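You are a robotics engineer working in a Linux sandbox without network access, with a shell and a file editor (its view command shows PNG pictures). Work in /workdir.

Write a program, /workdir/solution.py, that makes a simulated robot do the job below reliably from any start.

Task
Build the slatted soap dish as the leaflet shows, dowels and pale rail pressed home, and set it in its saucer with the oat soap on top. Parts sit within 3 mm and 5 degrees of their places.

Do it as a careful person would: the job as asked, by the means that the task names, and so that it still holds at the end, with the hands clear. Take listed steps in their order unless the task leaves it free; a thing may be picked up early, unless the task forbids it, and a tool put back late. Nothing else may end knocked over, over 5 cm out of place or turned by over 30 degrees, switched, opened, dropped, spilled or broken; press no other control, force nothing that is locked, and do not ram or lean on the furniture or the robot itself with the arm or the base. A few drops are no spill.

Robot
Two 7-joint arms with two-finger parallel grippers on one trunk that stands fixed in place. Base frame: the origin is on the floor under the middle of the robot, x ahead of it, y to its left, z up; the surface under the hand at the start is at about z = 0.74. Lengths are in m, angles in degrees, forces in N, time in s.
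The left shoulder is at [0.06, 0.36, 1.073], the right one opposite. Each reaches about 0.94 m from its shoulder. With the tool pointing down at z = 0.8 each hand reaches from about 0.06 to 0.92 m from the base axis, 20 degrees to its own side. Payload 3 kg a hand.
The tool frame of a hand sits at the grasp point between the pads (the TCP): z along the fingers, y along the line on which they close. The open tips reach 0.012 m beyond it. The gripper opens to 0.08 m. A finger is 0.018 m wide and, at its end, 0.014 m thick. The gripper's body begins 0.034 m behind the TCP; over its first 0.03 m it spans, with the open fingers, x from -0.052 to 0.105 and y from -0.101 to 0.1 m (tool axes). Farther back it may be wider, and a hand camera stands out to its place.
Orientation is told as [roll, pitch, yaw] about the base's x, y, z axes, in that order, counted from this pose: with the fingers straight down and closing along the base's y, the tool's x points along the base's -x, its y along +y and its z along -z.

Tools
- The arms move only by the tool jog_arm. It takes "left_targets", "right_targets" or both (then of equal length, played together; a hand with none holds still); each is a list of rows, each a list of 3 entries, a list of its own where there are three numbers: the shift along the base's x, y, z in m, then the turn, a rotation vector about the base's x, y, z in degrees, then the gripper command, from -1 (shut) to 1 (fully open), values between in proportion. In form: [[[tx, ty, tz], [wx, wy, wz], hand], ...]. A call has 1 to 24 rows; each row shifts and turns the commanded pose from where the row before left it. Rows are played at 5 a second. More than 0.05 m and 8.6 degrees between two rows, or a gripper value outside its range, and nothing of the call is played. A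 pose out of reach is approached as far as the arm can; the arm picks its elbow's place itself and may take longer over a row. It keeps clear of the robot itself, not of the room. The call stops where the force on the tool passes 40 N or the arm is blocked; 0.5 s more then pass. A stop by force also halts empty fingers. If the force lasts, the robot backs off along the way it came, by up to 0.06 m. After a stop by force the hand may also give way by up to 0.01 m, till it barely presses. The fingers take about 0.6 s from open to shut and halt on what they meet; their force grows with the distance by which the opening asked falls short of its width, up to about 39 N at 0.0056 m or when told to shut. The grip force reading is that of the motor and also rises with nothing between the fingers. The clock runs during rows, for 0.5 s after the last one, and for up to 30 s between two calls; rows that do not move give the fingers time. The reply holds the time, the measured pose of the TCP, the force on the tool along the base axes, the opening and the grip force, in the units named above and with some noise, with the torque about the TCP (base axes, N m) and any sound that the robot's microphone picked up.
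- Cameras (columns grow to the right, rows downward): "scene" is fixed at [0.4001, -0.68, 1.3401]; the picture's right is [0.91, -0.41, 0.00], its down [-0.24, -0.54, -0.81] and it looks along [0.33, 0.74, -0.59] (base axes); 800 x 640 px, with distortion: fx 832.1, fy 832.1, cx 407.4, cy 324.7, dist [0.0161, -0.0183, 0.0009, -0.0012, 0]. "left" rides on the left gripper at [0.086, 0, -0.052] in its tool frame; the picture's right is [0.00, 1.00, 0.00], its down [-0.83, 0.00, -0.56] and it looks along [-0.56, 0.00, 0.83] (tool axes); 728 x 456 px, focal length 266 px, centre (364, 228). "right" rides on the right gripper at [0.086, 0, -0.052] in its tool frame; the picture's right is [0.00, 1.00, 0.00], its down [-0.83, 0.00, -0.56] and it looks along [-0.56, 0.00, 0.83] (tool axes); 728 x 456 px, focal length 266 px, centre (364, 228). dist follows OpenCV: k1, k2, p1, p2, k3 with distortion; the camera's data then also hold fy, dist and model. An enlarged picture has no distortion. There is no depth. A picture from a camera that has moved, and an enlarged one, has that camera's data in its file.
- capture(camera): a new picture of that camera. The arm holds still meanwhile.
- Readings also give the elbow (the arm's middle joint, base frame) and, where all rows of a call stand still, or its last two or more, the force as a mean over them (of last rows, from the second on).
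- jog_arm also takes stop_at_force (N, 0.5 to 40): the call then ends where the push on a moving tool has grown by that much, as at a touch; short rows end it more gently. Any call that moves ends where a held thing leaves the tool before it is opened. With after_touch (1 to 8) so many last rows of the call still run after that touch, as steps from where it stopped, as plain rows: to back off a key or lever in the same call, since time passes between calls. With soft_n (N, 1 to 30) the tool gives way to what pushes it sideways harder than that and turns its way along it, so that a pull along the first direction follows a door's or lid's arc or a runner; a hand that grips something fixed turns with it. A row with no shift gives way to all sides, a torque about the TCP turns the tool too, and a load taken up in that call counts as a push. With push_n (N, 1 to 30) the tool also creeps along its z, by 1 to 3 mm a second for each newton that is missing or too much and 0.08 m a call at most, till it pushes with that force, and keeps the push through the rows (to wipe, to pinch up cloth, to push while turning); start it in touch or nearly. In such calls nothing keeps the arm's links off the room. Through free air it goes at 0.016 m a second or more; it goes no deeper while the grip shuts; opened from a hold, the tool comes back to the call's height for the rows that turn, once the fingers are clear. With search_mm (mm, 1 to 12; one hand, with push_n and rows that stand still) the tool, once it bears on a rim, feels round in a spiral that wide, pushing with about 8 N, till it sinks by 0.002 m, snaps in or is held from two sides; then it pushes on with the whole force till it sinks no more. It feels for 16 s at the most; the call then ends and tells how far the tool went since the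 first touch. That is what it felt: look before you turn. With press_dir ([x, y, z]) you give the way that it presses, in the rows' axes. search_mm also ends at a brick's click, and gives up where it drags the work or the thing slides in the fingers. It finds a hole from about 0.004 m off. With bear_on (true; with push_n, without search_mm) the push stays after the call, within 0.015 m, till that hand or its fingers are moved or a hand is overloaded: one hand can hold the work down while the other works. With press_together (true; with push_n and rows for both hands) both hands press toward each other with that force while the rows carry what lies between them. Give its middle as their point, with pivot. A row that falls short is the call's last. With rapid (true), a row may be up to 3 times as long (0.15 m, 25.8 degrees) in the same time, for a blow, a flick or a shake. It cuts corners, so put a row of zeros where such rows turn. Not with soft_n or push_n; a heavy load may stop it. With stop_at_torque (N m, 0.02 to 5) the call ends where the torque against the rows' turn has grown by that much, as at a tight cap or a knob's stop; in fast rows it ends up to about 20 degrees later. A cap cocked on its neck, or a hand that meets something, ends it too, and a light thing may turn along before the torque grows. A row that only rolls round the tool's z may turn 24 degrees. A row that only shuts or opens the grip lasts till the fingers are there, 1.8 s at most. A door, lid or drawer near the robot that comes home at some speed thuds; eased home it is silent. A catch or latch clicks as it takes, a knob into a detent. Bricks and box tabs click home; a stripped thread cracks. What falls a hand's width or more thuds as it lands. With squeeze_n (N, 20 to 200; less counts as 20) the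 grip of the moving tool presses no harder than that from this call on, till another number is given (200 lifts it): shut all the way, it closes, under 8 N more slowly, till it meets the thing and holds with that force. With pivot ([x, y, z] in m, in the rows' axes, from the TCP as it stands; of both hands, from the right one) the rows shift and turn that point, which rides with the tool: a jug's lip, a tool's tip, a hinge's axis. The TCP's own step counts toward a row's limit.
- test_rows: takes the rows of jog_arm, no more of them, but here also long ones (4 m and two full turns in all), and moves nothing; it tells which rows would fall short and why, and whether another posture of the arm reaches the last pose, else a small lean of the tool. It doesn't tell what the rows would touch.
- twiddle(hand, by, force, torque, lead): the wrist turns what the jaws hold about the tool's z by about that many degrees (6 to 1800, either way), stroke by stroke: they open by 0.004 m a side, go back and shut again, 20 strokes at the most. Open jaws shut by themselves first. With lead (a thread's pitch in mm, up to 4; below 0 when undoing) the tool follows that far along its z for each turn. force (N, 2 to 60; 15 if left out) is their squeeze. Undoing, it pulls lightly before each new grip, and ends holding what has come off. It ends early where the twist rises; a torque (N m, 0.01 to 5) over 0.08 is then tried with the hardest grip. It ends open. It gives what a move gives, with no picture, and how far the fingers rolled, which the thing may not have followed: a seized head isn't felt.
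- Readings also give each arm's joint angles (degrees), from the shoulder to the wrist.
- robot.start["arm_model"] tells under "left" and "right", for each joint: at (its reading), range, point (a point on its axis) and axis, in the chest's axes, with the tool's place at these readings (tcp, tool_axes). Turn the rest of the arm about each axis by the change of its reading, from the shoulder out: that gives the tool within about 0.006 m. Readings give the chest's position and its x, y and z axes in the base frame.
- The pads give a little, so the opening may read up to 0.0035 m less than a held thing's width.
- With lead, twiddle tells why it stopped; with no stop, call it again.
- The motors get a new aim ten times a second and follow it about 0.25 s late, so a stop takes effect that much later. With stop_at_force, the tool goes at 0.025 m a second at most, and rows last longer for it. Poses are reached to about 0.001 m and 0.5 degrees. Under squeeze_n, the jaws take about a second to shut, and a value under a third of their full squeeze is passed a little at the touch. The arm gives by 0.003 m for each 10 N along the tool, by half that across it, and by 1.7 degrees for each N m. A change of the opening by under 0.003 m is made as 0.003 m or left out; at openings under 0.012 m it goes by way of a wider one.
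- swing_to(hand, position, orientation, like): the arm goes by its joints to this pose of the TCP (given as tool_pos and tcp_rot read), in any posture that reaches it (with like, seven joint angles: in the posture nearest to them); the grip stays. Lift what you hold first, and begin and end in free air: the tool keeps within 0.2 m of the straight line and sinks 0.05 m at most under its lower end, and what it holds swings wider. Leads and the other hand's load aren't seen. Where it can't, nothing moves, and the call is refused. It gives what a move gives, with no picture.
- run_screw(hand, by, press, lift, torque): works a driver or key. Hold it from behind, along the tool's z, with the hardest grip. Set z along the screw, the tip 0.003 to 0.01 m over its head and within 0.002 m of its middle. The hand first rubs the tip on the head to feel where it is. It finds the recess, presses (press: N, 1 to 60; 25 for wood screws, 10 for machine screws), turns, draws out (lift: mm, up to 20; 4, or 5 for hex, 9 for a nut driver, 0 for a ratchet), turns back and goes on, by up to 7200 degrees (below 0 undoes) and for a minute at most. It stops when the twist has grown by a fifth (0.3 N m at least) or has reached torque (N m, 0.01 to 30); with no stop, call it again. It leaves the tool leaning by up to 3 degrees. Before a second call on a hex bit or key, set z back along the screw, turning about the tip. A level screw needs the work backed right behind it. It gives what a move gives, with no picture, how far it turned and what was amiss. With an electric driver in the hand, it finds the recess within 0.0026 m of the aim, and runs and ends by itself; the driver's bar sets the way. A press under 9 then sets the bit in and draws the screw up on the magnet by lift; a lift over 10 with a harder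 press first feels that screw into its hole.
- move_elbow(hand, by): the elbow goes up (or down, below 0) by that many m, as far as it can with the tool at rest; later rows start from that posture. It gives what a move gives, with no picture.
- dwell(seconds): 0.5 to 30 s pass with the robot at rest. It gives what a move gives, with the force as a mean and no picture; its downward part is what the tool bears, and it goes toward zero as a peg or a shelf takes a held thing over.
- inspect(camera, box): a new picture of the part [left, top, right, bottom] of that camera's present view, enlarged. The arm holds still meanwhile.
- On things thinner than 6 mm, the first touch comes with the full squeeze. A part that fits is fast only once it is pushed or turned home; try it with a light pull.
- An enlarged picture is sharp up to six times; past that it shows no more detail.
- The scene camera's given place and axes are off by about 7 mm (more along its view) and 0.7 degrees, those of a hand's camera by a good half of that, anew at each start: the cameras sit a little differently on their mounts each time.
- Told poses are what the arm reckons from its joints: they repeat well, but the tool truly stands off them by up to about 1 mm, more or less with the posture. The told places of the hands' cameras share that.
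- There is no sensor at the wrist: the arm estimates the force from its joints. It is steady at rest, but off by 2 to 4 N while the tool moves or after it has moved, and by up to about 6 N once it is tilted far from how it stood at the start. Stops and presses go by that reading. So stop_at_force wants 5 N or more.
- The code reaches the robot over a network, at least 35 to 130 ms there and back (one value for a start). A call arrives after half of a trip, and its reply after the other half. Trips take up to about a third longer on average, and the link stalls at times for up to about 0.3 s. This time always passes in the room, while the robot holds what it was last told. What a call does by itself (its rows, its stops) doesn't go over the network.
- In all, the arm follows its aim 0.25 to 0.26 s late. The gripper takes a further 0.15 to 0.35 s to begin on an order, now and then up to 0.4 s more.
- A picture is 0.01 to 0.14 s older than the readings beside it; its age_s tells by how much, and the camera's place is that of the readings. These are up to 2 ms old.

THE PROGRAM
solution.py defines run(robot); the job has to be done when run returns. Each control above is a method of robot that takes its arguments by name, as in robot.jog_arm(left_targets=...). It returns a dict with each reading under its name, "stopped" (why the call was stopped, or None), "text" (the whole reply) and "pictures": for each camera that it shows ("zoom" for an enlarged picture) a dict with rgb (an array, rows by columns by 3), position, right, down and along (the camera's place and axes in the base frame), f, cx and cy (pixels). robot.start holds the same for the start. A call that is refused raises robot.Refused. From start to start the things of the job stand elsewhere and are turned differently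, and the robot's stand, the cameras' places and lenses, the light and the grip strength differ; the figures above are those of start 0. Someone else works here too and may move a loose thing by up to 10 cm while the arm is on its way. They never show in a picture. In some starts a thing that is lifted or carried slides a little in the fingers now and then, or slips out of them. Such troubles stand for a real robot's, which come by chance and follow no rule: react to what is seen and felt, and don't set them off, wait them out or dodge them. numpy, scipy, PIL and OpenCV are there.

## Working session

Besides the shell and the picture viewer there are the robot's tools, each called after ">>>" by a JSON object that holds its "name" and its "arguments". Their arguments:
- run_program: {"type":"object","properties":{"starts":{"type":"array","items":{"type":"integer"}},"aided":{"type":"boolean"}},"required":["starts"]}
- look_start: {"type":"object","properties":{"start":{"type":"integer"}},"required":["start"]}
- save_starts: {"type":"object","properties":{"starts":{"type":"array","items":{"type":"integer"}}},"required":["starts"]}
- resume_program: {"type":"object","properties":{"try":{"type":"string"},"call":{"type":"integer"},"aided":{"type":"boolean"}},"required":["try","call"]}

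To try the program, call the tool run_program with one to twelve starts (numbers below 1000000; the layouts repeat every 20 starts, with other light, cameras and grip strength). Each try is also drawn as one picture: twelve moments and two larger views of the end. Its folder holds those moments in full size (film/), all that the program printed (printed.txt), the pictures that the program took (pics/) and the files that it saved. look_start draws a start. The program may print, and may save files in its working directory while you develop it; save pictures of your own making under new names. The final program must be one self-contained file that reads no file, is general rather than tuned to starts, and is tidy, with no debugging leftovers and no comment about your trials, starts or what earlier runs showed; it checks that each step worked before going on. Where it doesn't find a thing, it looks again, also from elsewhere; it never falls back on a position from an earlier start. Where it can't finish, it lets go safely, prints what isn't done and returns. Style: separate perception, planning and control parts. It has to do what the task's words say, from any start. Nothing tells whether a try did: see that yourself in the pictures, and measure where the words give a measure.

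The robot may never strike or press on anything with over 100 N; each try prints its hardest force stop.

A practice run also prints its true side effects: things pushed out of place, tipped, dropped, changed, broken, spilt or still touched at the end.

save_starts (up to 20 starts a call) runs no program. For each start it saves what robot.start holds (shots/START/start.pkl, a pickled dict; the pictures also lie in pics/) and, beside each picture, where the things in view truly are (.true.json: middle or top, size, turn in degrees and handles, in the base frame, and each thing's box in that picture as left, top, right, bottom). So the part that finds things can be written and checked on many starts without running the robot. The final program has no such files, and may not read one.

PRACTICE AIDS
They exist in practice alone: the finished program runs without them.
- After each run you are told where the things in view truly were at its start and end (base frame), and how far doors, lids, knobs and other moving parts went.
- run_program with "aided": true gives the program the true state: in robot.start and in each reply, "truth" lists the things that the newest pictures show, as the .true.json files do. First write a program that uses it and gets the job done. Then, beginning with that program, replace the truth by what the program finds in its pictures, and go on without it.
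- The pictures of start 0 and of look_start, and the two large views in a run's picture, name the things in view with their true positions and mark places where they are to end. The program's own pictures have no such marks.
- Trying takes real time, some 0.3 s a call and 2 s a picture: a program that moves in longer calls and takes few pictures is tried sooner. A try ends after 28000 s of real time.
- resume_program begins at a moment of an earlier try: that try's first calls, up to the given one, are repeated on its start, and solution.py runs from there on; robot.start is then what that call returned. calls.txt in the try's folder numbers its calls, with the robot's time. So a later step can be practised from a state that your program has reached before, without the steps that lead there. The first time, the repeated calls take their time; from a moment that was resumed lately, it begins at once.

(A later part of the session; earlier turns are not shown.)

```bash
cd /workdir && cat src/d_plan.py src/e_control.py
```

```text
# ======================================================================================
# Planning: reach, clearance, grasps, free spots and routes
# ======================================================================================

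SHOULDER = np.array([0.06, 0.36])
WRIST_RANGE = (-190.0, 100.0)
REACH = 0.785
LEAST_ROOM = 0.003
DRAG_OPENING = 0.03

# The hand as boxes (lower and upper corner, tool frame), drawn out backwards along its approach.
BODY = [((-0.022, -0.102, -0.4), (0.022, 0.102, -0.034)),
        ((-0.032, -0.104, -0.4), (0.032, 0.104, -0.050)),
        ((-0.053, -0.025, -0.4), (0.0, 0.025, -0.042)),
        ((0.0, -0.016, -0.4), (0.118, 0.016, -0.046)),
        ((-0.055, -0.055, -0.4), (0.055, 0.055, -0.100))]
FINGER_STEPS = [(0.015, FINGERTIP), (0.022, -0.006), (0.028, -0.021)]    # thickness, up to this z


@dataclass
class Grasp:
    """The tool's pose in a thing's frame, the width it grips and the opening it comes with."""
    tool: np.ndarray
    width: float
    opening: float


def grasps_across(width, height, places=(0.0,), spare=0.014):
    return [Grasp(down(x, 0, height, yaw), width, width + spare) for x in places for yaw in (0, 180)]


def moved_grasps(poses, grasps):
    return [Grasp(pose @ grasp.tool, grasp.width, grasp.opening) for pose in poses for grasp in grasps]


DOWEL_GRASPS = grasps_across(2 * DOWEL_RADIUS, 0.024)
RAIL_GRASPS = grasps_across(RAIL[1], 0.008)
RAIL_END_GRASPS = grasps_across(RAIL[1], 0.008, (0.0, -0.025, 0.025, -0.045, 0.045))
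SOAP_GRASPS = grasps_across(SOAP[1], 0.0115, spare=0.012)
UPRIGHT_GRASPS = moved_grasps(DISH_TURNS, grasps_across(RAIL[1], RAIL_SPACING + 0.0075)[:1])
LEDGE_GRASPS = moved_grasps([way @ turn(x=90) for way in DISH_TURNS],
                            grasps_across(RAIL[2], DOWEL_RADIUS + 0.0015 + FINGERTIP))


def grasps_for(thing):
    """The grasps by which a thing, as far as it is built, can be moved about."""
    if "pale rail" in thing.fitted:
        return UPRIGHT_GRASPS + LEDGE_GRASPS
    if thing.fitted:
        return moved_grasps([dowel_seat(min(thing.fitted, key=lambda hole: abs(HOLES[hole])))], DOWEL_GRASPS)
    return SOAP_GRASPS if thing.name == "soap" else RAIL_END_GRASPS


class Scene:
    """What is known to be on the table."""

    def __init__(self, table, things, fixtures):
        self.table, self.things, self.fixtures = table, things, fixtures

    def named(self, name):
        return [thing for thing in self.things if thing.name == name]

    def pieces(self, *without):
        return [piece for thing in self.things if thing not in without for piece in thing.pieces()]

    def obstacles(self, *without):
        return np.vstack([self.fixtures] + [thing.skin() for thing in self.things if thing not in without])

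    def inset(self, points):
        """How far the outermost of the points lies inside the table's edges."""
        cells = np.clip(np.round((points[:, :2] - MAP[0, 0]) / CELL).astype(int), 0, np.array(MAP.shape[:2]) - 1)
        return self.table[cells[:, 0], cells[:, 1]].min()


def yaw_of(tool):
    return heading(tool[:3, 1]) - 90


def from_shoulder(sign, position):
    return position[:2] - SHOULDER * [1, sign]


def wrist_angle(sign, tool):
    """Roughly the last joint's angle for this pose of the left (sign 1) or right (-1) hand."""
    return wrap(sign * (yaw_of(tool) - heading(from_shoulder(sign, place(tool)))) + 45) - 45


def strain(sign, tool):
    """From 0 for an easy pose to 1 at the limits of the arm's reach or wrist."""
    middle, half = np.mean(WRIST_RANGE), np.ptp(WRIST_RANGE) / 2
    stretch = (np.linalg.norm(from_shoulder(sign, place(tool))) - 0.5) / (REACH - 0.5)
    return max(abs(stretch), abs(wrist_angle(sign, tool) - middle) / half)


def hand_boxes(opening, load=None):
    """The hand's boxes. A load is given by its points in the tool frame, and is left room to sag."""
    boxes = BODY + [((-0.01, low, -0.4), (0.01, low + thickness, z)) for thickness, z in FINGER_STEPS
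                    for low in (opening / 2, -opening / 2 - thickness)]
    return np.array(boxes if load is None else boxes + [(load.min(axis=0), load.max(axis=0) + [0, 0, 0.015])])


def clearance(tool, boxes, obstacles):
    """The least distance between the hand's boxes and the obstacle points, 0.05 at the most."""
    local = apply(inverse(tool), obstacles)
    near = ((local > boxes[:, 0].min(axis=0) - 0.05) & (local < boxes[:, 1].max(axis=0) + 0.05)).all(axis=1)
    gaps = np.maximum(boxes[:, :1] - local[near], local[near] - boxes[:, 1:]).clip(0)
    return float(np.sqrt((gaps ** 2).sum(axis=-1).min(initial=0.05 ** 2)))


def merit(sign, tools, opening, obstacles):
    """How well these tool poses suit a hand: higher is better, and None if one is not possible."""
    effort = max(strain(sign, tool) for tool in tools)
    if effort > 1 or max(tool[2, 2] for tool in tools) > -0.6:
        return None
    room = min(clearance(tool, hand_boxes(opening), obstacles) for tool in tools)
    return None if room < LEAST_ROOM else min(room, 0.015) / 0.015 - effort ** 4


def best(options):
    """Of (merit, choice) pairs, the choice with the highest merit; None if none is possible."""
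    possible = [option for option in options if option[0] is not None]
    return max(possible, key=lambda option: option[0])[1] if possible else None


def plan_carry(pose, grasps, goals, obstacles, signs=(1, -1)):
    """The (sign, grasp) with which a hand best takes a thing from its pose to one of the goals."""
    def rate(sign, grasp, goal):
        value = merit(sign, [pose @ grasp.tool, goal @ grasp.tool], grasp.opening, obstacles)
        twist = abs(wrist_angle(sign, pose @ grasp.tool) - wrist_angle(sign, goal @ grasp.tool))
        return None if value is None else value - twist / 600 - 10 * abs(grasp.tool[0, 3])

    return best((rate(sign, grasp, goal), (sign, grasp)) for sign in signs for grasp in grasps for goal in goals)


def plan_drag(scene, thing, grasps):
    """How fingertips on a hemmed-in thing draw it to where it can be gripped: sign, first and last tool pose."""
    obstacles = scene.obstacles(thing)
    others, rim = cKDTree(obstacles[:, :2]), thing.skin()[::3]
    least = min(0.015, others.query(rim[:, :2])[0].min()) - 0.002
    tools = [thing.pose @ down(0, 0, SIZES[thing.name][2] / 2 + FINGERTIP, yaw) for yaw in (90, -90)]
    for length in (0.04, 0.06, 0.09):
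        options = []
        for angle in range(0, 360, 30):
            path = [shift(*turn(z=angle)[:3, 0] * length * share) for share in np.linspace(0, 1, 5)]
            end = path[-1] @ thing.pose
            ease = max((merit(sign, [end @ grasp.tool], grasp.opening, obstacles) or -1)
                       for sign in (1, -1) for grasp in grasps)
            if ease > 0 and scene.inset(apply(path[-1], rim)) > 0.015 and all(
                    others.query(apply(step, rim)[:, :2])[0].min() > least for step in path):
                for sign, tool in itertools.product((1, -1), tools):
                    value = merit(sign, [step @ tool for step in path], DRAG_OPENING, obstacles)
                    options.append((None if value is None else value + ease, (sign, tool, path[-1] @ tool)))
        if best(options):
            return best(options)
    return None


def free_spots(scene, thing, resting, near):
    """Poses like the resting one on the open table, those nearest to a place and least turned first."""
    others = cKDTree(scene.obstacles(thing)[:, :2])
    moves = [(x, y, yaw) for x in np.arange(0.36, 0.74, 0.02) for y in np.arange(-0.36, 0.32, 0.02)
             for yaw in (0, -30, 30, -60, 60, 90)]
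    moves.sort(key=lambda move: np.hypot(move[0] - near[0], move[1] - near[1]) + abs(move[2]) / 2000)
    outline_points = thing.skin(np.eye(4))[::7]
    for x, y, yaw in moves:
        pose = slid(resting, [x - resting[0, 3], y - resting[1, 3], yaw])
        points = apply(pose, outline_points)
        if scene.inset(points) > 0.02 and np.isinf(others.query(points[:, :2], distance_upper_bound=0.025)[0]).all():
            yield pose


def sweep(sign, start, goal, height):
    """Close-set poses from above the start to above the goal; the wrist turns the way it can."""
    wrists = [wrist_angle(sign, tool) for tool in (start, goal)]
    leans = [turn(z=-yaw_of(tool)) @ shift(*-place(tool)) @ tool for tool in (start, goal)]
    swing = rotation_between(*leans)
    count = 3 * int(max(distance(start, goal) / 0.045, abs(np.diff(wrists)[0]) / 6, np.linalg.norm(swing) / 6) + 1)
    poses = []
    for share in np.linspace(0, 1, count + 1):
        position = (1 - share) * place(start) + share * place(goal)
        yaw = heading(from_shoulder(sign, position)) + sign * np.interp(share, [0, 1], wrists)
        poses.append(shift(*position[:2], height) @ turn(z=yaw) @ turn(*share * swing) @ leans[0])
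    return poses


def plan_route(sign, start, goal, boxes, obstacles, lowest):
    """Waypoints of the level stretch between start and goal, as low as leaves good room."""
    for height in np.arange(max(start[2, 3], goal[2, 3], lowest), 1.2, 0.015):
        poses = sweep(sign, start, goal, height)
        if height > 1.05 or all(clearance(pose, boxes, obstacles) > 0.015 for pose in poses):
            return poses[::3]


def parking(sign):
    return down(0.38, 0.5 * sign, 1.08, 0)


def survey_poses(sign, number):
    """Four poses from which a hand sees the whole work area; they vary from one survey to the next."""
    middle = (-0.07, -0.02, -0.12)[number % 3]
    return [down(x, middle + sign * y, z, -sign * yaw) for x, y, z, yaw in
            ((0.42, 0.05, 1.06, 0), (0.40, 0.30, 1.06, 0), (0.55, 0.29, 1.04, 90), (0.60, 0.17, 1.04, 170))]


def poses_around(sign, position, height, wrists):
    """Tool poses above a place, at several angles of the wrist, within the hand's reach."""
    offset = from_shoulder(sign, position)
    spot = position[:2] - offset * max(0.0, 1 - (REACH - 0.03) / np.linalg.norm(offset))
    return [down(*spot, height, heading(offset) + sign * wrist) for wrist in wrists]


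def meeting_pose(giver):
    """The giver's tool pose for the handover: it leans the dish's face toward the other hand."""
    return shift(0.48, 0.032 * giver, 0.929) @ turn(x=-45 * giver) @ FINGERS_DOWN


def taking_grasp(giver, dish_pose):
    """The other hand's grasp on the ledge of the lower rail of a dish that is held out to it."""
    facing = turn(x=45 * giver) @ FINGERS_DOWN
    return min(LEDGE_GRASPS, key=lambda grasp: np.linalg.norm(rotation_between(facing, dish_pose @ grasp.tool))
               + 100 * (dish_pose @ grasp.tool)[2, 3])


def misfit(pose, goals):
    """The distance and the angle between a pose and the nearest of the goals."""
    return min(((distance(pose, goal), float(np.linalg.norm(rotation_between(pose, goal)))) for goal in goals),
               key=lambda errors: errors[0] + errors[1] / 1000)


# ======================================================================================
# Control: the two hands
# ======================================================================================

LIGHT_FORCE = 12.0
SAG = 0.00004       # outward yield of the arm for each newton of push


class Trouble(Exception):
    """A step did not work out; the job looks again and decides how to go on."""


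class Hand:
    """One arm with its gripper and camera. It keeps track of its commanded pose and its load."""

    def __init__(self, robot, side):
        self.robot, self.side = robot, side
        self.sign = 1 if side == "left" else -1
        self.reading = robot.start
        self.aim = self.pose
        self.grip = 2 * self.opening / 0.08 - 1
        self.mount, self.white = np.zeros(6), None
        self.load, self.held, self.grasp = None, None, None

    @property
    def pose(self):
        pose = shift(*self.reading[self.side + "_tool_pos"])
        pose[:3, :3] = Rotation.from_euler("xyz", self.reading[self.side + "_tcp_rot"], degrees=True).as_matrix()
        return pose @ FINGERS_DOWN

    @property
    def opening(self):
        return min(0.08, float(self.reading[self.side + "_opening"]))

    @property
    def lift(self):
        """The upward force on the tool."""
        return float(self.reading[self.side + "_ft_force"][2])

    def boxes(self):
        return hand_boxes(self.opening, self.load.skin(self.held) if self.load else None)

    def play(self, rows, **options):
        try:
            self.reading = self.robot.jog_arm(**{self.side + "_targets": rows}, **options)
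        except self.robot.Refused as refusal:
            raise Trouble(f"a move of the {self.side} hand was refused: {refusal}") from refusal
        if self.load:
            self.load.pose = self.pose @ self.held
        return self.reading

    def still(self, count):
        return [[[0.0, 0.0, 0.0], [0.0, 0.0, 0.0], self.grip]] * count

    def rows(self, waypoints, speed):
        """Rows from the commanded pose through the waypoints, easing in and out."""
        rows = []
        for index, (start, end) in enumerate(zip([self.aim] + waypoints, waypoints)):
            step, swing = place(end) - place(start), rotation_between(start, end)
            need = max(np.linalg.norm(step) / (speed / 5), np.linalg.norm(swing) / min(8.0, 60 * speed))
            first, last = [0.5] * (index == 0), [0.5] * (index == len(waypoints) - 1)
            shares = first + [1.0] * int(np.ceil(max(need - sum(first + last), 1e-9 * (not first + last)))) + last
            rows += [[(step * share / sum(shares)).tolist(), (swing * share / sum(shares)).tolist(), self.grip]
                     for share in shares]
        return rows

    def move(self, *waypoints, speed=0.22, settle=1, touching=False, **options):
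        """Go through the waypoints. In free air, the pose reached becomes the commanded one."""
        rows = self.rows(list(waypoints), speed) + self.still(settle)
        for first in range(0, len(rows), 24):
            reply = self.play(rows[first:first + 24], **options)
            if reply["stopped"] or "out of reach" in reply["text"]:
                self.rest()
                self.check_load()
                raise Trouble(f"the {self.side} hand stopped short: {reply['stopped'] or 'out of reach'}")
        self.aim = waypoints[-1] if touching or not settle else self.pose
        self.check_load()

    def check_load(self):
        if self.load and not self.holds():
            name, self.load = self.load.name, None
            raise Trouble(f"the {name} slipped out of the {self.side} hand")

    def rest(self):
        self.play(self.still(3))
        self.aim = self.pose

    def open(self, opening):
        self.load = None
        grip = float(np.clip(2 * opening / 0.08 - 1, -1, 1))
        if grip != self.grip:
            self.grip = grip
            self.play(self.still(1))

    def holds(self):
        return -0.004 < self.opening - self.grasp.width < 0.003

    def take(self, thing, grasp, squeeze=200):
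        """Shut the fingers on a thing that lies between them."""
        self.grip, self.grasp = -1.0, grasp
        self.play(self.still(1), squeeze_n=squeeze)
        if not self.holds():
            self.rest()
        if not self.holds():
            self.open(grasp.opening)
            raise Trouble(f"the {self.side} hand missed the {thing.name}")
        self.load, self.held = thing, inverse(self.pose) @ thing.pose

    def align(self, goal):
        """Nudge the tool until it stands right over the goal, as its joints move in small jerks."""
        for _ in range(5):
            error = place(goal)[:2] - place(self.pose)[:2]
            if np.linalg.norm(error) < 0.00035:
                break
            self.move(nudged(self.aim, [*0.7 * error, 0.0, *rotation_between(self.pose, goal)]),
                      speed=0.02, settle=0, touching=True)

    def bear(self, goal, force, mouth=np.inf):
        """Go straight down to the goal and on, until something snaps home or resists with this force.

        While the tool is higher above the goal than the mouth, it pushes lightly only. The arm
        yields outward under load, which the strides make up for. Gives whether a snap was heard
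        and how far above the goal the tool ended.
        """
        outward = from_shoulder(self.sign, place(goal))
        outward = outward / np.linalg.norm(outward)
        unloaded, push, allowed_for, snapped = self.lift, 0.0, 0.0, False
        for _ in range(40):
            error = place(goal) - place(self.pose)
            limit = min(force, LIGHT_FORCE) if -error[2] > mouth else force
            if push >= limit - 1 or error[2] > 0.006:
                break
            steer = 0.5 * error[:2] * (np.linalg.norm(error[:2]) > 0.0007) - SAG * (push - allowed_for) * outward
            depth = float(np.clip((limit - push) * 0.0004, 0.0008, 0.002))
            self.move(shift(*steer, -depth) @ self.aim, speed=0.02, settle=0, touching=True)
            allowed_for, push = push, self.lift - unloaded
            if "snap" in self.reading["text"] and not snapped:
                snapped, force = True, min(force, push + 6)
        return snapped, self.pose[2, 3] - goal[2, 3]

    def ease(self):
        """Take the push off the tool where it stands."""
        self.move(shift(z=-0.0003) @ self.pose, speed=0.04)

    def press(self, goal, force, mouth=np.inf):
        outcome = self.bear(goal, force, mouth)
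        self.ease()
        return outcome

    def look(self, box=None):
        if box is None:
            picture = self.robot.capture(camera=self.side)["pictures"][self.side]
        else:
            picture = self.robot.inspect(camera=self.side, box=box)["pictures"]["zoom"]
        view = View(picture, self.pose, self.opening, self.mount, self.white)
        if self.white is None:
            self.white = view.white
        return view
```

```bash
cd /workdir && cat src/f_job.py
```

```text
# ======================================================================================
# The job
# ======================================================================================

CLOSE_UP = [108, 120, 620, 440]
SAFE_HEIGHT = 0.85
PRESS_FORCE = 36.0
MOST_STEPS, MOST_TROUBLES = 50, 6


class Workplace:
    """Looking at the things on the table and handling them."""

    def __init__(self, robot):
        self.hands = {hand.sign: hand for hand in (Hand(robot, "left"), Hand(robot, "right"))}
        self.scene, self.looks = None, 0
        self.frame = self.pale = self.soap = self.saucer = self.block = None

    # ---- moving about and looking

    def travel(self, hand, goal, alone=True):
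        """Up, across and down to the goal, with the other hand out of the way."""
        other = self.hands[-hand.sign]
        if alone and distance(other.pose, parking(other.sign)) > 0.02:
            self.travel(other, parking(other.sign), alone=False)
        obstacles = self.scene.obstacles(hand.load) if self.scene else np.zeros((0, 3))
        level = plan_route(hand.sign, hand.aim, goal, hand.boxes(), obstacles, SAFE_HEIGHT if self.scene else 1.04)
        if distance(hand.aim, level[0]) > 0.002:
            hand.move(level[0], speed=0.12 if hand.load else 0.2, settle=0)
        if distance(level[-1], goal) > 0.02:
            hand.move(*level[1:], settle=0)
            level = []
        hand.move(*level[1:], goal, settle=2)

    def look_from(self, hand, poses):
        views = []
        for pose in poses:
            self.travel(hand, pose)
            views.append(hand.look())
        return views

    def look_at(self, poses):
        """A view from the one of these tool poses that best suits an empty hand."""
        obstacles = self.scene.obstacles()
        choice = best((merit(sign, [pose], 0.07, obstacles), (hand, pose))
                      for sign, hand in self.hands.items() if not hand.load for pose in poses)
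        if choice is None:
            raise Trouble("no hand can get a good view")
        choice[0].open(0.07)
        return self.look_from(choice[0], [choice[1]])[0]

    def sight(self, thing, view):
        """Measure a resting thing in a view; a trouble if it is not where it was."""
        others = self.scene.pieces(thing)
        pose, fit = locate([view], thing, thing.pose, others)
        if fit.quality < 0.85:
            wider = locate([view], thing, thing.pose, others, 0.01)
            pose, fit = wider if wider[1].quality > fit.quality + 0.1 else (pose, fit)
        if fit.quality < 0.5 or fit.seen.sum() < 0.2:
            raise Trouble(f"the {thing.name} is not where it was")
        thing.pose = pose

    def sight_load(self, hand, view):
        """Measure how the hand's load lies between the fingers. Gives how far it has slid."""
        held, fit = locate_in_hand(view, hand.load, hand.held, self.scene.pieces(hand.load))
        if fit.quality < 0.4:
            raise Trouble(f"the {hand.load.name} can't be made out in the {hand.side} hand")
        slide = distance(held, hand.held)
        hand.held, hand.load.pose = held, view.tool @ held
        return slide

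    def survey(self):
        """Find the parts and what is in the way, and learn how the cameras sit on the hands."""
        views = {sign: self.look_from(hand, survey_poses(sign, self.looks)) for sign, hand in self.hands.items()}
        self.looks += 1
        every = views[1] + views[-1]
        table = find_table(every)
        things = []
        for name, size in SIZES.items():
            poses = candidates(every, SOLIDS[name].colour, size, table)
            if not poses:
                raise Trouble(f"the {name} is not to be seen")
            things.append(Thing(name, poses[0]))
        for sign, hand in self.hands.items():
            calibrate(views[sign], things, 0.006, 0.4)
            hand.mount = views[sign][0].mount
        for thing in things:
            thing.pose = search(every, thing, table, [])
            if thing.pose is None:
                raise Trouble(f"the {thing.name} is not to be seen")
        self.frame, self.pale, self.soap, self.saucer, self.block = things
        things += dowels_in_block(every, self.block)
        known = [piece for thing in things for piece in thing.pieces()]
        foot, yaw, lean = find_leaflet(every, known)
        leaflet = leaflet_points(foot - 0.004, yaw, lean, np.arange(-0.5, 0.4, 0.008), np.arange(0, 0.34, 0.008))
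        clutter = find_clutter(every, known, table, foot, yaw)
        self.scene = Scene(table, things, np.vstack([leaflet.reshape(-1, 3), clutter]))

    def tune_cameras(self):
        """Refine each camera's seat by turning it above the nearer rail."""
        for sign in (-1, 1):
            hand = self.hands[sign]
            rail = min((self.frame, self.pale), key=lambda rail: np.linalg.norm(from_shoulder(sign, place(rail.pose))))
            views = self.look_from(hand, poses_around(sign, place(rail.pose), 0.885, (-130, -40, 50)))
            if calibrate(views, [rail], 0.0015, 0.1).support[0] < 0.8:
                raise Trouble(f"the {rail.name} is not where it was")
            hand.mount = views[0].mount

    def look_again(self):
        """Find every thing afresh that no hand holds."""
        self.looks += 1
        hand = min(self.hands.values(), key=lambda hand: (hand.load is not None, hand.sign * (-1) ** self.looks))
        views = self.look_from(hand, survey_poses(hand.sign, self.looks))
        loads = [hand.load for hand in self.hands.values()]
        self.scene.things = [thing for thing in self.scene.things if thing.name != "dowel" or thing in loads]
        for thing, base, seats in ((self.block, None, []), (self.saucer, None, []), (self.pale, None, []),
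                                   (self.frame, self.saucer, DISH_SEATS), (self.soap, self.frame, SOAP_SEATS)):
            if thing in self.scene.things and thing not in loads:
                likely = [laid_down(thing, thing.pose)] + [base.pose @ seat for seat in seats]
                pose = search(views, thing, self.scene.table, self.scene.pieces(thing), likely)
                if pose is None:
                    raise Trouble(f"the {thing.name} is not to be seen")
                thing.pose = pose
        self.scene.things += dowels_in_block(views, self.block)

    # ---- handling

    def holder(self, name):
        return next((hand for hand in self.hands.values() if hand.load and hand.load.name == name), None)

    def pick(self, thing, sign, grasp):
        """Look at a thing from just above, then grip it."""
        hand = self.hands[sign]
        if hand.load:
            self.put_away(hand)
        hand.open(grasp.opening)
        self.travel(hand, thing.pose @ grasp.tool @ shift(z=-0.05))
        self.sight(thing, hand.look())
        tool = thing.pose @ grasp.tool
        hand.move(tool @ shift(z=-0.03), speed=0.1, settle=0)
        hand.move(tool, speed=0.05, stop_at_force=8)
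        hand.take(thing, grasp, squeeze=25 if thing is self.soap else 200)
        return hand

    def seat_for(self, hand, target, seats):
        """The seat on the target to which the hand best brings its load; None if it reaches none."""
        obstacles = self.scene.obstacles(hand.load)
        return best((merit(hand.sign, [target.pose @ seat @ inverse(hand.held)], hand.grasp.opening, obstacles), seat)
                    for seat in seats)

    def fetch(self, thing, grasps, target, seats):
        """A hand that holds the thing in such a way that it can bring it to a seat on the target."""
        def plan(pose):
            return plan_carry(pose, grasps, [target.pose @ seat for seat in seats], self.scene.obstacles(thing))

        hand = self.holder(thing.name)
        if hand and self.seat_for(hand, target, seats) is not None:
            return hand
        if hand:
            self.put_away(hand, plan)
        elif not plan(thing.pose):
            self.move_aside(thing, plan)
        if not plan(thing.pose):
            raise Trouble(f"no hand can bring the {thing.name} to the {target.name}")
        return self.pick(thing, *plan(thing.pose))

    def bring(self, hand, target, seats, height, aside, box=None):
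        """Bring the load to this height above one of its seats on the target. Gives the seat's tool pose.

        The hand stops twice beside the seat, where its camera sees both the load and the target.
        """
        def tool(rise=0.0, side=0.0):
            return shift(z=rise) @ target.pose @ seat @ inverse(hand.held) @ shift(y=side)

        seat = self.seat_for(hand, target, seats)
        if seat is None:
            raise Trouble(f"the {hand.side} hand can't bring the {hand.load.name} to the {target.name}")
        obstacles = self.scene.obstacles(hand.load, target)
        side = max((aside, -aside, 0.0), key=lambda side: min(clearance(tool(height, side), hand.boxes(), obstacles),
                                                              0.02 if side else 0.005))
        self.travel(hand, tool(height + 0.03, side))
        rise = 0.03
        for _ in range(5):
            view = hand.look(box)
            steady = self.sight_load(hand, view) < 0.002
            self.sight(target, view)
            if steady and rise < 0.03:
                break
            rise = 0.005 if steady else 0.03
            hand.move(tool(height + rise, side), speed=0.06, settle=2)
        hand.move(tool(height + 0.003), speed=0.04, settle=1)
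        hand.align(tool())
        return tool()

    def let_go(self, hand):
        hand.open(hand.grasp.opening)
        hand.move(hand.aim @ shift(z=-0.045), speed=0.08)

    def set_down(self, hand, tool):
        """Lower the load until it bears on what is under it, and let go."""
        hand.move(shift(z=0.003) @ tool, speed=0.04, stop_at_force=8)
        hand.align(tool)
        _, short = hand.press(tool, 5.0)
        if short > 0.003:
            raise Trouble(f"the {hand.load.name} came to rest on something")
        self.let_go(hand)

    def put_at(self, hand, spot):
        self.travel(hand, shift(z=0.025) @ spot @ inverse(hand.held))
        self.sight_load(hand, hand.look())
        hand.move(shift(z=0.025) @ spot @ inverse(hand.held), speed=0.06, settle=0)
        thing = hand.load
        self.set_down(hand, spot @ inverse(hand.held))
        thing.pose = spot

    def put_away(self, hand, suits=lambda pose: True):
        """Stand a dowel back in the block, or set another load on a free spot that suits what is to come."""
        thing = hand.load
        if thing.name == "dowel":
            seats = [slot_seat(slot) @ turn(z=yaw) for slot in range(len(BLOCK_SLOTS)) for yaw in range(0, 360, 15)
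                     if all(distance(self.block.pose @ slot_seat(slot), dowel.pose) > 0.01
                            for dowel in self.scene.named("dowel") if dowel is not thing)]
            self.set_down(hand, self.bring(hand, self.block, seats, BLOCK[2] - SLOT_FLOOR, 0.0, CLOSE_UP))
            return
        obstacles = self.scene.obstacles(thing)
        for spot in free_spots(self.scene, thing, laid_down(thing, FINGERS_DOWN @ hand.held), (0.5, 0.0)):
            if merit(hand.sign, [spot @ inverse(hand.held)], hand.grasp.opening, obstacles) and suits(spot):
                self.put_at(hand, spot)
                return
        raise Trouble(f"there is no room to put the {thing.name} down")

    def move_aside(self, thing, suits, near=None):
        """Carry a thing to the nearest free spot that suits what is to come."""
        grasps, obstacles = grasps_for(thing), self.scene.obstacles(thing)
        if not plan_carry(thing.pose, grasps, [thing.pose], obstacles):
            self.drag_clear(thing, grasps)
            if suits(thing.pose):
                return
        for spot in free_spots(self.scene, thing, laid_down(thing, thing.pose), near or place(thing.pose)):
            plan = plan_carry(thing.pose, grasps, [spot], obstacles)
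            if plan and suits(spot):
                self.put_at(self.pick(thing, *plan), spot)
                return
        raise Trouble(f"there is no way to move the {thing.name}")

    def drag_clear(self, thing, grasps):
        """Draw a thing, with the fingertips on its top, away from what keeps the hand from gripping it."""
        plan = None if thing.fitted else plan_drag(self.scene, thing, grasps)
        if plan is None:
            raise Trouble(f"there is no way to get at the {thing.name}")
        hand, (start, end) = self.hands[plan[0]], plan[1:]
        if hand.load:
            self.put_away(hand)
        hand.open(DRAG_OPENING)
        self.travel(hand, shift(z=0.05) @ start)
        self.sight(thing, hand.look())
        hand.move(shift(z=0.004) @ start, speed=0.05, stop_at_force=8)
        hand.bear(start, 7.0)
        hand.move(end @ inverse(start) @ hand.aim, speed=0.03, touching=True)
        hand.ease()
        hand.move(shift(z=0.06) @ end, speed=0.08, settle=2)
        thing.pose = end @ inverse(start) @ thing.pose
        self.sight(thing, hand.look())


class Job(Workplace):
    """The steps of the job. Which one comes next follows from what has been seen and felt so far."""

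    def __init__(self, robot):
        super().__init__(robot)
        self.tuned = False
        self.unsnapped = set()      # fitted pieces that have not been heard to snap home
        self.pale_seat = None       # set once the dowels are seen to stand in line
        self.built = False
        self.slack = 0.0013         # how far a laid thing may lie from its place

    def next_step(self):
        if self.scene is None:
            return "find the parts", self.survey
        if not self.tuned:
            return "get ready", self.get_ready
        if len(self.frame.fitted) < len(HOLES):
            return f"fit dowel {len(self.frame.fitted) + 1}", self.fit_dowel
        if self.pale_seat is None:
            return "true the dowels", self.true_dowels
        if "pale rail" not in self.frame.fitted:
            return "fit the pale rail", self.fit_pale_rail
        if not self.built:
            return "check the pale rail", self.check_pale_rail
        if not self.sits(self.frame, self.saucer, DISH_SEATS):
            return "lay the dish in the saucer", self.lay_dish
        if not self.sits(self.soap, self.frame, SOAP_SEATS):
            return "lay the soap on the dish", self.lay_soap
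        return None

    def sits(self, thing, base, seats):
        offset, angle = misfit(thing.pose, [base.pose @ seat for seat in seats])
        return not self.holder(thing.name) and offset < self.slack and angle < 1500 * self.slack

    # ---- building the dish

    def dowel_plan(self, dowel, frame_pose, hole):
        """The (merit, (sign, pose)) for fitting a dowel, with its pose turned to suit the grasp."""
        grasp, obstacles = DOWEL_GRASPS[0], self.scene.obstacles(dowel, self.frame)
        goal = frame_pose @ dowel_seat(hole) @ grasp.tool
        options = []
        for sign, yaw in itertools.product(self.hands, range(0, 360, 15)):
            pose = shift(*place(dowel.pose)) @ turn(z=yaw)
            twist = abs(wrist_angle(sign, pose @ grasp.tool) - wrist_angle(sign, goal))
            value = merit(sign, [pose @ grasp.tool, goal], grasp.opening, obstacles) if twist < 100 else None
            if value is not None:
                options.append((value - twist / 300, (sign, pose)))
        return max(options, key=lambda option: option[0], default=None)

    def frame_merit(self, pose):
        """How easily the remaining dowels go into the frame at this pose; None if they don't."""
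        holes = sorted(set(range(len(HOLES))) - set(self.frame.fitted))
        plans = [self.dowel_plan(dowel, pose, hole) for dowel in self.scene.named("dowel")
                 for hole in (holes[0], holes[-1])]
        return min((plan[0] for plan in plans), default=0.0) if all(plans) else None

    def pale_plan(self, pale_pose):
        """A way to fetch the pale rail once the dowels have moved from the block to the frame."""
        obstacles = self.scene.obstacles(self.pale, *self.scene.named("dowel"))
        dowels = [apply(self.frame.pose @ dowel_seat(hole), SOLIDS["dowel"].skin) for hole in range(len(HOLES))]
        return plan_carry(pale_pose, RAIL_GRASPS, [self.frame.pose @ PALE_SEAT @ half for half in HALF_TURNS],
                          np.vstack([obstacles] + dowels))

    def place_frame(self):
        """Choose the end of the dark rail to begin at, and move the rail if the dowels can't get to it."""
        def choice(pose):
            ways = [pose] if self.frame.fitted else [pose @ half for half in HALF_TURNS]
            return best((self.frame_merit(way), way) for way in ways)

        if choice(self.frame.pose) is None:
            self.move_aside(self.frame, lambda pose: choice(pose) is not None, near=(0.5, 0.0))
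        if choice(self.frame.pose) is not None:
            self.frame.pose = choice(self.frame.pose)

    def get_ready(self):
        self.tune_cameras()
        self.place_frame()
        if not self.pale_plan(self.pale.pose):
            self.move_aside(self.pale, self.pale_plan)
        self.tuned = True

    def fetch_dowel(self, hole):
        hand = self.holder("dowel")
        if hand and self.seat_for(hand, self.frame, [dowel_seat(hole)]) is not None:
            return hand
        if hand:
            self.put_away(hand)
        self.place_frame()
        for dowel in sorted(self.scene.named("dowel"), key=lambda dowel: distance(dowel.pose, self.frame.pose)):
            plan = self.dowel_plan(dowel, self.frame.pose, hole)
            if plan:
                sign, dowel.pose = plan[1]
                return self.pick(dowel, sign, DOWEL_GRASPS[0])
        raise Trouble("no dowel is within reach")

    def fit_dowel(self):
        """Press a dowel into the next hole. One that has slid in the fingers is only started, then gripped anew."""
        hole = len(HOLES) - 1 - len(self.frame.fitted)
        hand = self.fetch_dowel(hole)
        for _ in range(3):
            tool = self.bring(hand, self.frame, [dowel_seat(hole)], HOLE_DEPTH, 0.02, CLOSE_UP)
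            firm = distance(hand.held, inverse(hand.grasp.tool)) < 0.004
            snapped, short = hand.press(tool, PRESS_FORCE if firm else LIGHT_FORCE, mouth=HOLE_DEPTH - 0.0017)
            if short < HOLE_DEPTH - 0.0017:
                break
            hand.held = hand.held @ shift(z=HOLE_DEPTH - short)
        else:
            raise Trouble("the dowel does not go into its hole")
        self.scene.things.remove(hand.load)
        self.frame.fitted[hole] = (SOLIDS["dowel"], dowel_seat(hole))
        self.let_go(hand)
        if not snapped:
            self.unsnapped.add(hole)
            self.press_dowel(hole, (0.0, 0.0))

    def press_dowel(self, hole, lean):
        """Grip a dowel that stands in the frame, press it home and take this lean out of its top."""
        plan = plan_carry(self.frame.pose, moved_grasps([dowel_seat(hole)], DOWEL_GRASPS), [self.frame.pose],
                          self.scene.obstacles(self.frame))
        if plan is None:
            raise Trouble("the dowel in the frame is out of reach")
        hand = self.pick(self.frame, *plan)
        pose = hand.load.pose
        if hole in self.unsnapped:
            hand.bear(shift(z=-0.004) @ hand.pose, PRESS_FORCE)
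            self.unsnapped.discard(hole)
        else:
            hand.bear(hand.pose, 18.0)
        foot = pose @ shift(HOLES[hole])
        righting = turn(*np.degrees([lean[1], -lean[0], 0.0]) / DOWEL_LENGTH)
        hand.move(foot @ righting @ inverse(foot) @ hand.aim, speed=0.01, settle=2, touching=True)
        hand.ease()
        self.let_go(hand)
        self.frame.pose = pose

    def look_at_frame(self):
        """A view of the upright frame from the side."""
        view = self.look_at([self.frame.pose @ down(0, 0, 0.15, yaw) for yaw in (-90, 90)])
        self.sight(self.frame, view)
        return view

    def true_dowels(self):
        """Straighten the dowels until their tops stand in line for the pale rail."""
        for limit in (0.0008, 0.0009, 0.001, 0.0012):
            leans, fit = dowel_leans(self.look_at_frame(), self.frame, self.scene.pieces(self.frame))
            if fit.support.min() < 0.4:
                raise Trouble("a dowel in the frame can't be made out")
            strays = leans - np.median(leans, axis=0)
            holes = self.unsnapped | set(np.flatnonzero(np.abs(strays).max(axis=1) > limit))
            if not holes:
                self.pale_seat = shift((leans[:, 0].max() + leans[:, 0].min()) / 2) @ PALE_SEAT
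                return
            for hole in sorted(holes):
                self.press_dowel(hole, strays[hole])
        raise Trouble("the dowels do not stand in line")

    def fit_pale_rail(self):
        seats = [self.pale_seat @ half for half in HALF_TURNS]
        hand = self.fetch(self.pale, RAIL_GRASPS, self.frame, seats)
        tool = self.bring(hand, self.frame, seats, HOLE_DEPTH, 0.04)
        snapped, short = hand.press(tool, PRESS_FORCE, mouth=0.003)
        if short > 0.003:
            hand.move(shift(z=0.03) @ tool, speed=0.03)
            self.pale_seat = None
            raise Trouble("the pale rail does not go onto the dowels")
        self.scene.things.remove(self.pale)
        self.frame.fitted["pale rail"] = (SOLIDS["pale rail"], self.pale_seat)
        if not snapped:
            self.unsnapped.add("pale rail")
        self.let_go(hand)

    def check_pale_rail(self):
        """See that the pale rail is down at both ends, and press it once more where it is not."""
        gaps, fit = pale_gaps(self.look_at_frame(), self.frame, self.scene.pieces(self.frame))
        if fit.quality < 0.5:
            raise Trouble("the pale rail can't be made out on the frame")
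        if gaps.max() < 0.002 and not self.unsnapped:
            self.built = True
            return
        x = float(np.clip(15 * (gaps[1] - gaps[0]), -0.03, 0.03))
        grasps = moved_grasps([shift(x, 0, gaps.mean())], UPRIGHT_GRASPS)
        plan = plan_carry(self.frame.pose, grasps, [self.frame.pose], self.scene.obstacles(self.frame))
        if plan is None:
            raise Trouble("the pale rail is out of reach")
        hand, pose = self.pick(self.frame, *plan), self.frame.pose
        hand.press(shift(z=-gaps.mean()) @ hand.pose, PRESS_FORCE + 2)
        self.unsnapped.clear()
        self.let_go(hand)
        self.frame.pose = pose

    # ---- laying the dish and the soap in the saucer

    def hand_over(self, giver):
        """The giver tilts the upright dish, and the other hand takes it by a rail to carry it flat."""
        taker = self.hands[-giver.sign]
        self.travel(giver, meeting_pose(giver.sign))
        self.sight_load(giver, giver.look())
        grasp = taking_grasp(giver.sign, self.frame.pose)
        taker.open(grasp.opening + 0.004)
        away = self.frame.pose @ grasp.tool @ shift(z=-0.12)
        try:
            self.travel(taker, away, alone=False)
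            taker.move(away @ shift(z=0.085), speed=0.1, settle=2)
            view = taker.look()
            held, fit = locate_in_hand(view, self.frame, inverse(view.tool) @ self.frame.pose, [])
            if fit.quality < 0.4:
                raise Trouble("the dish can't be made out for the handover")
            self.frame.pose = view.tool @ held
            taker.move(self.frame.pose @ grasp.tool, speed=0.04, stop_at_force=8)
            taker.take(self.frame, grasp)
        except Trouble:
            taker.move(away, speed=0.08)
            raise
        giver.open(giver.grasp.opening)
        giver.move(giver.aim @ shift(z=-0.03), speed=0.06, settle=0)
        giver.move(giver.aim @ shift(z=-0.07))

    def lift_upright_dish(self):
        """Grip the upright dish, if possible with the hand whose partner has the easier way to the saucer."""
        def plan(pose):
            obstacles = self.scene.obstacles(self.frame)
            options = []
            for sign, grasp in itertools.product(self.hands, UPRIGHT_GRASPS):
                giving = merit(sign, [pose @ grasp.tool], grasp.opening, obstacles)
                second = taking_grasp(sign, meeting_pose(sign) @ inverse(grasp.tool))
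                taking = [merit(-sign, [self.saucer.pose @ seat @ second.tool], second.opening, obstacles)
                          for seat in DISH_SEATS]
                if giving is not None:
                    options.append((giving + 2 * max(-2 if value is None else value for value in taking), (sign, grasp)))
            return best(options)

        if not plan(self.frame.pose):
            self.move_aside(self.frame, plan)
        return self.pick(self.frame, *plan(self.frame.pose))

    def lay_dish(self):
        if misfit(self.soap.pose, [self.frame.pose @ seat for seat in SOAP_SEATS])[0] < 0.03:
            self.move_aside(self.soap, lambda pose: True)
        hand = self.holder("dark rail")
        if hand is None and abs(self.frame.pose[2, 2]) > 0.7:
            hand = self.lift_upright_dish()
        if hand and abs(hand.held[2, 2]) > 0.7:
            self.hand_over(hand)
        hand = self.fetch(self.frame, LEDGE_GRASPS, self.saucer, DISH_SEATS)
        self.set_down(hand, self.bring(hand, self.saucer, DISH_SEATS, 0.012, 0.04))
        self.check_saucer(self.frame, TABLE + SAUCER_FLOOR)

    def lay_soap(self):
        hand = self.fetch(self.soap, SOAP_GRASPS, self.frame, SOAP_SEATS)
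        self.set_down(hand, self.bring(hand, self.frame, SOAP_SEATS, 0.01, 0.04))
        self.check_saucer(self.soap, self.frame.pose[2, 3] + DOWEL_RADIUS)

    def check_saucer(self, laid, floor):
        """Measure the saucer and what lies in it from above; each look allows a little more slack."""
        laid.pose = laid_down(laid, laid.pose, floor)
        view = self.look_at([self.saucer.pose @ turn(z=yaw) @ down(0.01, 0, 0.1, 0) for yaw in range(0, 360, 90)])
        for thing in dict.fromkeys([self.saucer, self.frame, laid]):
            self.sight(thing, view)
        self.slack = min(self.slack + 0.0002, 0.0025)

    # ---- the whole

    def work(self):
        """Take step after step. Gives the title of the step that could not be done, or None."""
        troubles, must_look = 0, False
        for _ in range(MOST_STEPS):
            title, step = self.next_step() or ("check the result", None)
            try:
                if must_look and self.scene:
                    self.look_again()
                elif step is None:
                    return None
                else:
                    step()
                    troubles = 0
                must_look = False
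            except Trouble as trouble:
                print(f"{title}: {trouble}")
                troubles, must_look = troubles + 1, True
                if troubles == MOST_TROUBLES:
                    break
        return title

    def withdraw(self):
        """Put down what is still held and take both hands clear."""
        for hand in self.hands.values():
            for _ in range(3):
                try:
                    if hand.load:
                        self.put_away(hand)
                    self.travel(hand, parking(hand.sign), alone=False)
                    break
                except Trouble as trouble:
                    print(f"withdraw: {trouble}")


def run(robot):
    job = Job(robot)
    undone = job.work()
    job.withdraw()
    print(f"Not done from this step on: {undone}." if undone else "The dish is built and lies in its saucer with the soap.")
```

```bash
cd /workdir && cat rv.py exp/trace.py res.py ed.py mk.sh && ls runs | tail -8
```

```text
import pickle,sys,numpy as np,cv2,dev
from mont import mont
S=dev.load()
def views(run):
    return pickle.load(open(f'/workdir/runs/{run}/views.pkl','rb'))
def V(d):
    return S.View(d['pic'],*d['args'])
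def tr(d,*names):
    for t in d['truth'] or []:
        if any(n in t['name'] for n in names): print('   ',t['name'],t.get('middle'),{k:v for k,v in t.items() if k not in('name','middle','boxes','box','size')})
def show(run,idx,out='v/a.png',cols=2,w=700):
    vs=views(run); mont([np.asarray(vs[i]['pic']['rgb'])[:,:,::-1].copy() for i in idx],out,cols,w)


# ---- development tracing (not part of the final program)
import pickle, traceback, time as _time
np.set_printoptions(precision=4,suppress=True,linewidth=200)
_F=[]; _V=[]; _TR=[None]; _N=[0]; _T=[0]
def L(*a): _F.append(f"[{_N[0]} {_T[0]:.0f}s] "+' '.join(str(x) for x in a))
def _d(a,b): return (np.r_[(place(b)-place(a))*1000,rotation_between(a,b)]).round(1)
def _wrap(owner,name,after):
    f=owner[name] if isinstance(owner,dict) else getattr(owner,name)
    def g(*a,**k):
        r=f(*a,**k); after(r,*a,**k); return r
    if isinstance(owner,dict): owner[name]=g
    else: setattr(owner,name,g)
def _play(r,h,rows,**k):
    _N[0]+=1; _T[0]=r['time']
    ex=[l for l in r['text'].split('\n') if not l.startswith(('left_','right_','chest','time',"left joints","right joints"))]
    if r['stopped'] or ex: L('  jog',h.side,place(h.pose),'op',h.opening,'F',r[h.side+'_ft_force'],r['stopped'] or '',ex)
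    if _P: _P[0].append(f"{(h.pose[2,3]-_P[1][2,3])*1000:.1f}:{h.lift:.0f}({(h.pose[0,3]-_P[1][0,3])*1000:.1f},{(h.pose[1,3]-_P[1][1,3])*1000:.1f})"+'S'*('snap' in r['text']))
_P=[]
_wrap(Hand,'play',_play)
_press=Hand.bear
def _pr(h,goal,*a,**k):
    _P[:]=[[],goal]
    try: return _press(h,goal,*a,**k)
    finally: L('  press',' '.join(_P[0])); _P.clear()
Hand.bear=_pr
_VI=View.__init__
def _vi(v,pic,*a,**k):
    _VI(v,pic,*a,**k); _N[0]+=1; v.no=len(_V); _V.append(dict(pic=pic,args=a,n=_N[0],truth=_TR[0]))
View.__init__=_vi
_wrap(globals(),'locate',lambda r,views,thing,guess,*a,**k: len(views)==1 and L('  locate',thing.name,'v',views[0].no,place(r[0]),round(heading(r[0][:3,0]),1),'d',_d(guess,r[0])[[0,1,5]],'q',round(r[1].quality,2),'seen',r[1].seen.sum().round(2)))
_wrap(globals(),'locate_in_hand',lambda r,view,thing,held,*a,**k: L('  in hand',thing.name,'v',view.no,(place(r[0])*1000).round(1),'d',_d(held,r[0]),'q',round(r[1].quality,2),'seen',r[1].seen.sum().round(2)))
_wrap(globals(),'calibrate',lambda r,views,*a,**k: L('  calibrate',(views[0].mount*[1e3,1e3,1e3,1,1,1]).round(2),r.support.round(2)))
_wrap(globals(),'search',lambda r,views,thing,*a,**k: L('  search',thing.name,None if r is None else (place(r),round(heading(r[:3,0])))))
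_wrap(globals(),'dowel_leans',lambda r,*a,**k: L('  leans',(r[0][:,0]*1000).round(1),(r[0][:,1]*1000).round(1),r[1].support.round(1)))
_wrap(globals(),'pale_gaps',lambda r,*a,**k: L('  gaps',(r[0]*1000).round(1),round(r[1].quality,2)))
_wrap(Job,'check_saucer',lambda r,j,*a,**k: L('  laid',np.round(misfit(j.frame.pose,[j.saucer.pose@s for s in DISH_SEATS]),4),np.round(misfit(j.soap.pose,[j.frame.pose@s for s in SOAP_SEATS]),4)))
for _n in ('put_away','move_aside','drag_clear','press_dowel','look_again'): _wrap(Job,_n,lambda r,j,*a,_n=_n,**k: L('  DID',_n,[getattr(x,'name',x) for x in a if not callable(x) and not isinstance(x,Hand)]))
_wrap(Hand,'take',lambda r,h,t,*a,**k: L('  take',h.side,t.name,place(h.pose),'yaw',round(yaw_of(h.pose)),'op',h.opening,h.reading[h.side+'_grip_force']))
_print=print
def print(*a): L('PRINT',*a); _print(*[str(x)[:90] for x in a])
_run=run
class _R:
    def __init__(s,r): s._r=r; s.start=r.start; s.Refused=r.Refused
    def __getattr__(s,n):
        def f(**k):
            r=getattr(s._r,n)(**k)
            if r.get('truth'): _TR[0]=r['truth']
            return r
        return f
def run(robot):
    t=_time.process_time()
    try: _run(_R(robot))
    except Exception: L(traceback.format_exc()); _print(traceback.format_exc()[-400:])
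    finally:
        L('cpu',_time.process_time()-t); open('trace.txt','w').write('\n'.join(_F)+'\n'); pickle.dump(_V,open('views.pkl','wb'))
import sys,glob,re
# compact summary of the traces of a run number
for d in sorted(glob.glob(f'/workdir/runs/{int(sys.argv[1]):03d}_start*'),key=lambda d:int(d.split('start')[1])):
    try: T=open(d+'/trace.txt').read().split('\n')
    except Exception: print(d,'no trace'); continue
    print('==',d.split('/')[-1],T[-2][:40])
    for l in T:
        m=re.search(r' q ([\d.]+) seen ([\d.]+)',l)
        odd='PRINT' in l or 'DID' in l or 'leans' in l or 'laid' in l or 'gaps' in l or 'Error' in l or ('  jog' in l and 'snap' not in l and 'left the tool' not in l) or (m and float(m.group(1))<0.75)
        m=re.search(r'in hand.* d \[([^\]]*)\]',l)
        if m and max(abs(float(x)) for x in m.group(1).split())>2.0: odd=True
        if odd: print('  ',l[:int(sys.argv[2]) if len(sys.argv)>2 else 200])
A,B,C,D,E_,F=['/workdir/src/'+n for n in ('a_geometry.py','b_view.py','c_find.py','d_plan.py','e_control.py','f_job.py')]
def sub(p,a,b,new):
    s=open(p).read(); i=s.index(a); j=s.index(b,i) if b else len(s)
    open(p,'w').write(s[:i]+new+s[j:])
def rep(p,a,b):
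    s=open(p).read(); assert s.count(a)==1,(s.count(a),a); open(p,'w').write(s.replace(a,b))
#!/bin/sh
cd /workdir
if [ "$1" = final ]; then cat src/*.py > solution.py; else cat src/*.py exp/trace.py $1 > solution.py; fi
python3 -c "import ast;ast.parse(open('solution.py').read())" && (python3 -m pyflakes solution.py 2>/dev/null | head; wc -l solution.py)
015_start8
015_start9
016_start0
017_start6
018_start1
018_start2
018_start3
018_start5
```

```bash
cd /workdir && cat dev.py | head -80; ls shots | head -30; tail -40 runs/018_start1/trace.txt | cut -c1-220
```

```text
import glob,pickle,numpy as np,cv2,os
_ns={}
def load(*names):
    src=''.join(open(f).read() for f in sorted(glob.glob('/workdir/src/*.py')) if not names or os.path.basename(f)[0] in names)
    import types,sys
    m=types.ModuleType('sol'); sys.modules['sol']=m
    open('/tmp/sol_dev.py','w').write(src)
    exec(compile(src,'/tmp/sol_dev.py','exec'),m.__dict__)
    return m
def tool_of(S,st,h):
    T=S.shift(*st[h+'_tool_pos']); T[:3,:3]=S.Rotation.from_euler('xyz',st[h+'_tcp_rot'],degrees=True).as_matrix(); return T@S.FINGERS_DOWN
def draw(S,view,pieces,k=2,crop=True,others=[],reach=3):
    im=cv2.resize(np.clip(view.rgb*150/view.white,0,255).astype(np.uint8)[:,:,::-1],None,fx=k,fy=k,interpolation=cv2.INTER_CUBIC)
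    allp=[]
    for i,(s,p) in enumerate(pieces):
        pts,n=S.outline(view,s,p)
        if not len(pts): continue
        W=S.apply(p,pts); px=view.project(W); allp.append(px)
        if s.colour is None:
            for q in px: cv2.circle(im,tuple(int(v) for v in (q+.5)*k),1,(255,0,255),-1)
            continue
        free=S.in_sight(view,W,s.colour,pieces[:i]+pieces[i+1:]+others)
        off,clear=S.find_edges(view,px,n,reach,s.colour)
        for q,f,o,c,nn in zip(px,free,off,clear,n):
            if not f: continue
            cv2.circle(im,tuple(int(v) for v in (q+.5)*k),1,(0,255,0) if c else (0,0,255),-1)
            if c and abs(o)>0.8: cv2.circle(im,tuple(int(v) for v in (q+o*nn+.5)*k),1,(255,255,0),-1)
    if crop and allp:
        a=np.vstack(allp); l,t=np.maximum((a.min(0)-15)*k,0).astype(int); r,b=((a.max(0)+15)*k).astype(int); im=im[t:b,l:r]
    return im
np.set_printoptions(precision=4,suppress=True,linewidth=160)
0
1
10
11
12
13
14
15
16
17
18
19
2
3
4
5
6
7
8
9
[298 463s]   locate saucer v 43 [ 0.6783 -0.0303  0.7465] 10.3 d [0.  0.9 0.3] q 0.6 seen 0.41
[309 476s]   press 1.7:1(0.2,0.1) -0.5:1(0.3,0.2) -0.8:4(0.5,0.1) -0.8:4(0.5,-0.0) -0.8:6(0.5,-0.1)
[314 484s]   jog left [0.672  0.0063 1.0716] op 0.0292 F [-1.2, 0.4, 1.1]  ['left hand out of reach, approached as far as the arm can: row 8 (row 8: joint 1 at its end (1 is at the shoulder); short by 0.009 m and 0.0 deg
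[315 485s] PRINT lay the dish in the saucer: the left hand stopped short: out of reach
[316 486s]   jog left [0.6724 0.008  1.0761] op 0.0292 F [-0.5, -1.5, -1.2]  ['left hand out of reach, approached as far as the arm can: row 2 (row 2: joint 1 at its end (1 is at the shoulder); short by 0.004 m and 0.0 d
[317 487s] PRINT lay the soap on the dish: the left hand stopped short: out of reach
[326 502s]   search block (array([ 0.5137, -0.018 ,  0.752 ]), -10)
[326 502s]   search saucer (array([ 0.6787, -0.0314,  0.745 ]), 10)
[326 502s]   search dark rail (array([0.6731, 0.0065, 0.7555]), 10)
[326 502s]   search soap (array([ 0.7015, -0.1957,  0.753 ]), -35)
[326 502s]   DID look_again []
[333 532s]   locate dark rail v 48 [0.6741 0.0055 0.7555] 10.2 d [ 1.  -1.   0.1] q 0.45 seen 4.06
[333 532s]   locate dark rail v 48 [0.6741 0.0055 0.7555] 10.1 d [ 1.  -1.   0.1] q 0.46 seen 4.06
[333 532s] PRINT lay the dish in the saucer: the dark rail is not where it was
[342 549s]   search block (array([ 0.5135, -0.0191,  0.752 ]), -10)
[342 549s]   search saucer (array([ 0.6794, -0.0318,  0.745 ]), 10)
[342 549s]   search dark rail (array([0.6732, 0.0064, 0.7555]), 10)
[342 549s]   search soap (array([ 0.7014, -0.1978,  0.753 ]), -35)
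[342 549s]   DID look_again []
[346 570s]   locate dark rail v 53 [0.674  0.0057 0.7555] 10.2 d [ 0.8 -0.8 -0.3] q 0.46 seen 4.09
[346 570s]   locate dark rail v 53 [0.674  0.0057 0.7555] 10.2 d [ 0.8 -0.8 -0.3] q 0.46 seen 4.09
[346 570s] PRINT lay the dish in the saucer: the dark rail is not where it was
[357 594s]   search block (array([ 0.5138, -0.0178,  0.752 ]), -10)
[357 594s]   search saucer (array([ 0.6787, -0.031 ,  0.745 ]), 10)
[357 594s]   search dark rail (array([0.6733, 0.0067, 0.7555]), 10)
[357 594s]   search soap (array([ 0.7016, -0.1955,  0.753 ]), -35)
[357 594s]   DID look_again []
[363 623s]   locate dark rail v 58 [0.6741 0.0058 0.7555] 10.2 d [ 0.8 -0.9  0.2] q 0.48 seen 4.05
[363 623s]   locate dark rail v 58 [0.6741 0.0058 0.7555] 10.2 d [ 0.8 -0.9  0.2] q 0.48 seen 4.05
[363 623s] PRINT lay the dish in the saucer: the dark rail is not where it was
[373 641s]   search block (array([ 0.5138, -0.0189,  0.752 ]), -10)
[373 641s]   search saucer (array([ 0.6797, -0.0325,  0.745 ]), 10)
[373 641s]   search dark rail (array([0.6732, 0.0066, 0.7555]), -169)
[373 641s]   search soap (array([ 0.7015, -0.1977,  0.753 ]), -35)
[373 641s]   DID look_again []
[377 662s]   locate dark rail v 63 [0.6745 0.0058 0.7555] -169.8 d [ 1.3 -0.8 -0.4] q 0.46 seen 4.07
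[377 662s]   locate dark rail v 63 [0.6745 0.0058 0.7555] -169.8 d [ 1.3 -0.8 -0.4] q 0.47 seen 4.07
[377 662s] PRINT lay the dish in the saucer: the dark rail is not where it was
[380 670s] PRINT Not done from this step on: lay the dish in the saucer.
[380 670s] cpu 73.842389325
```

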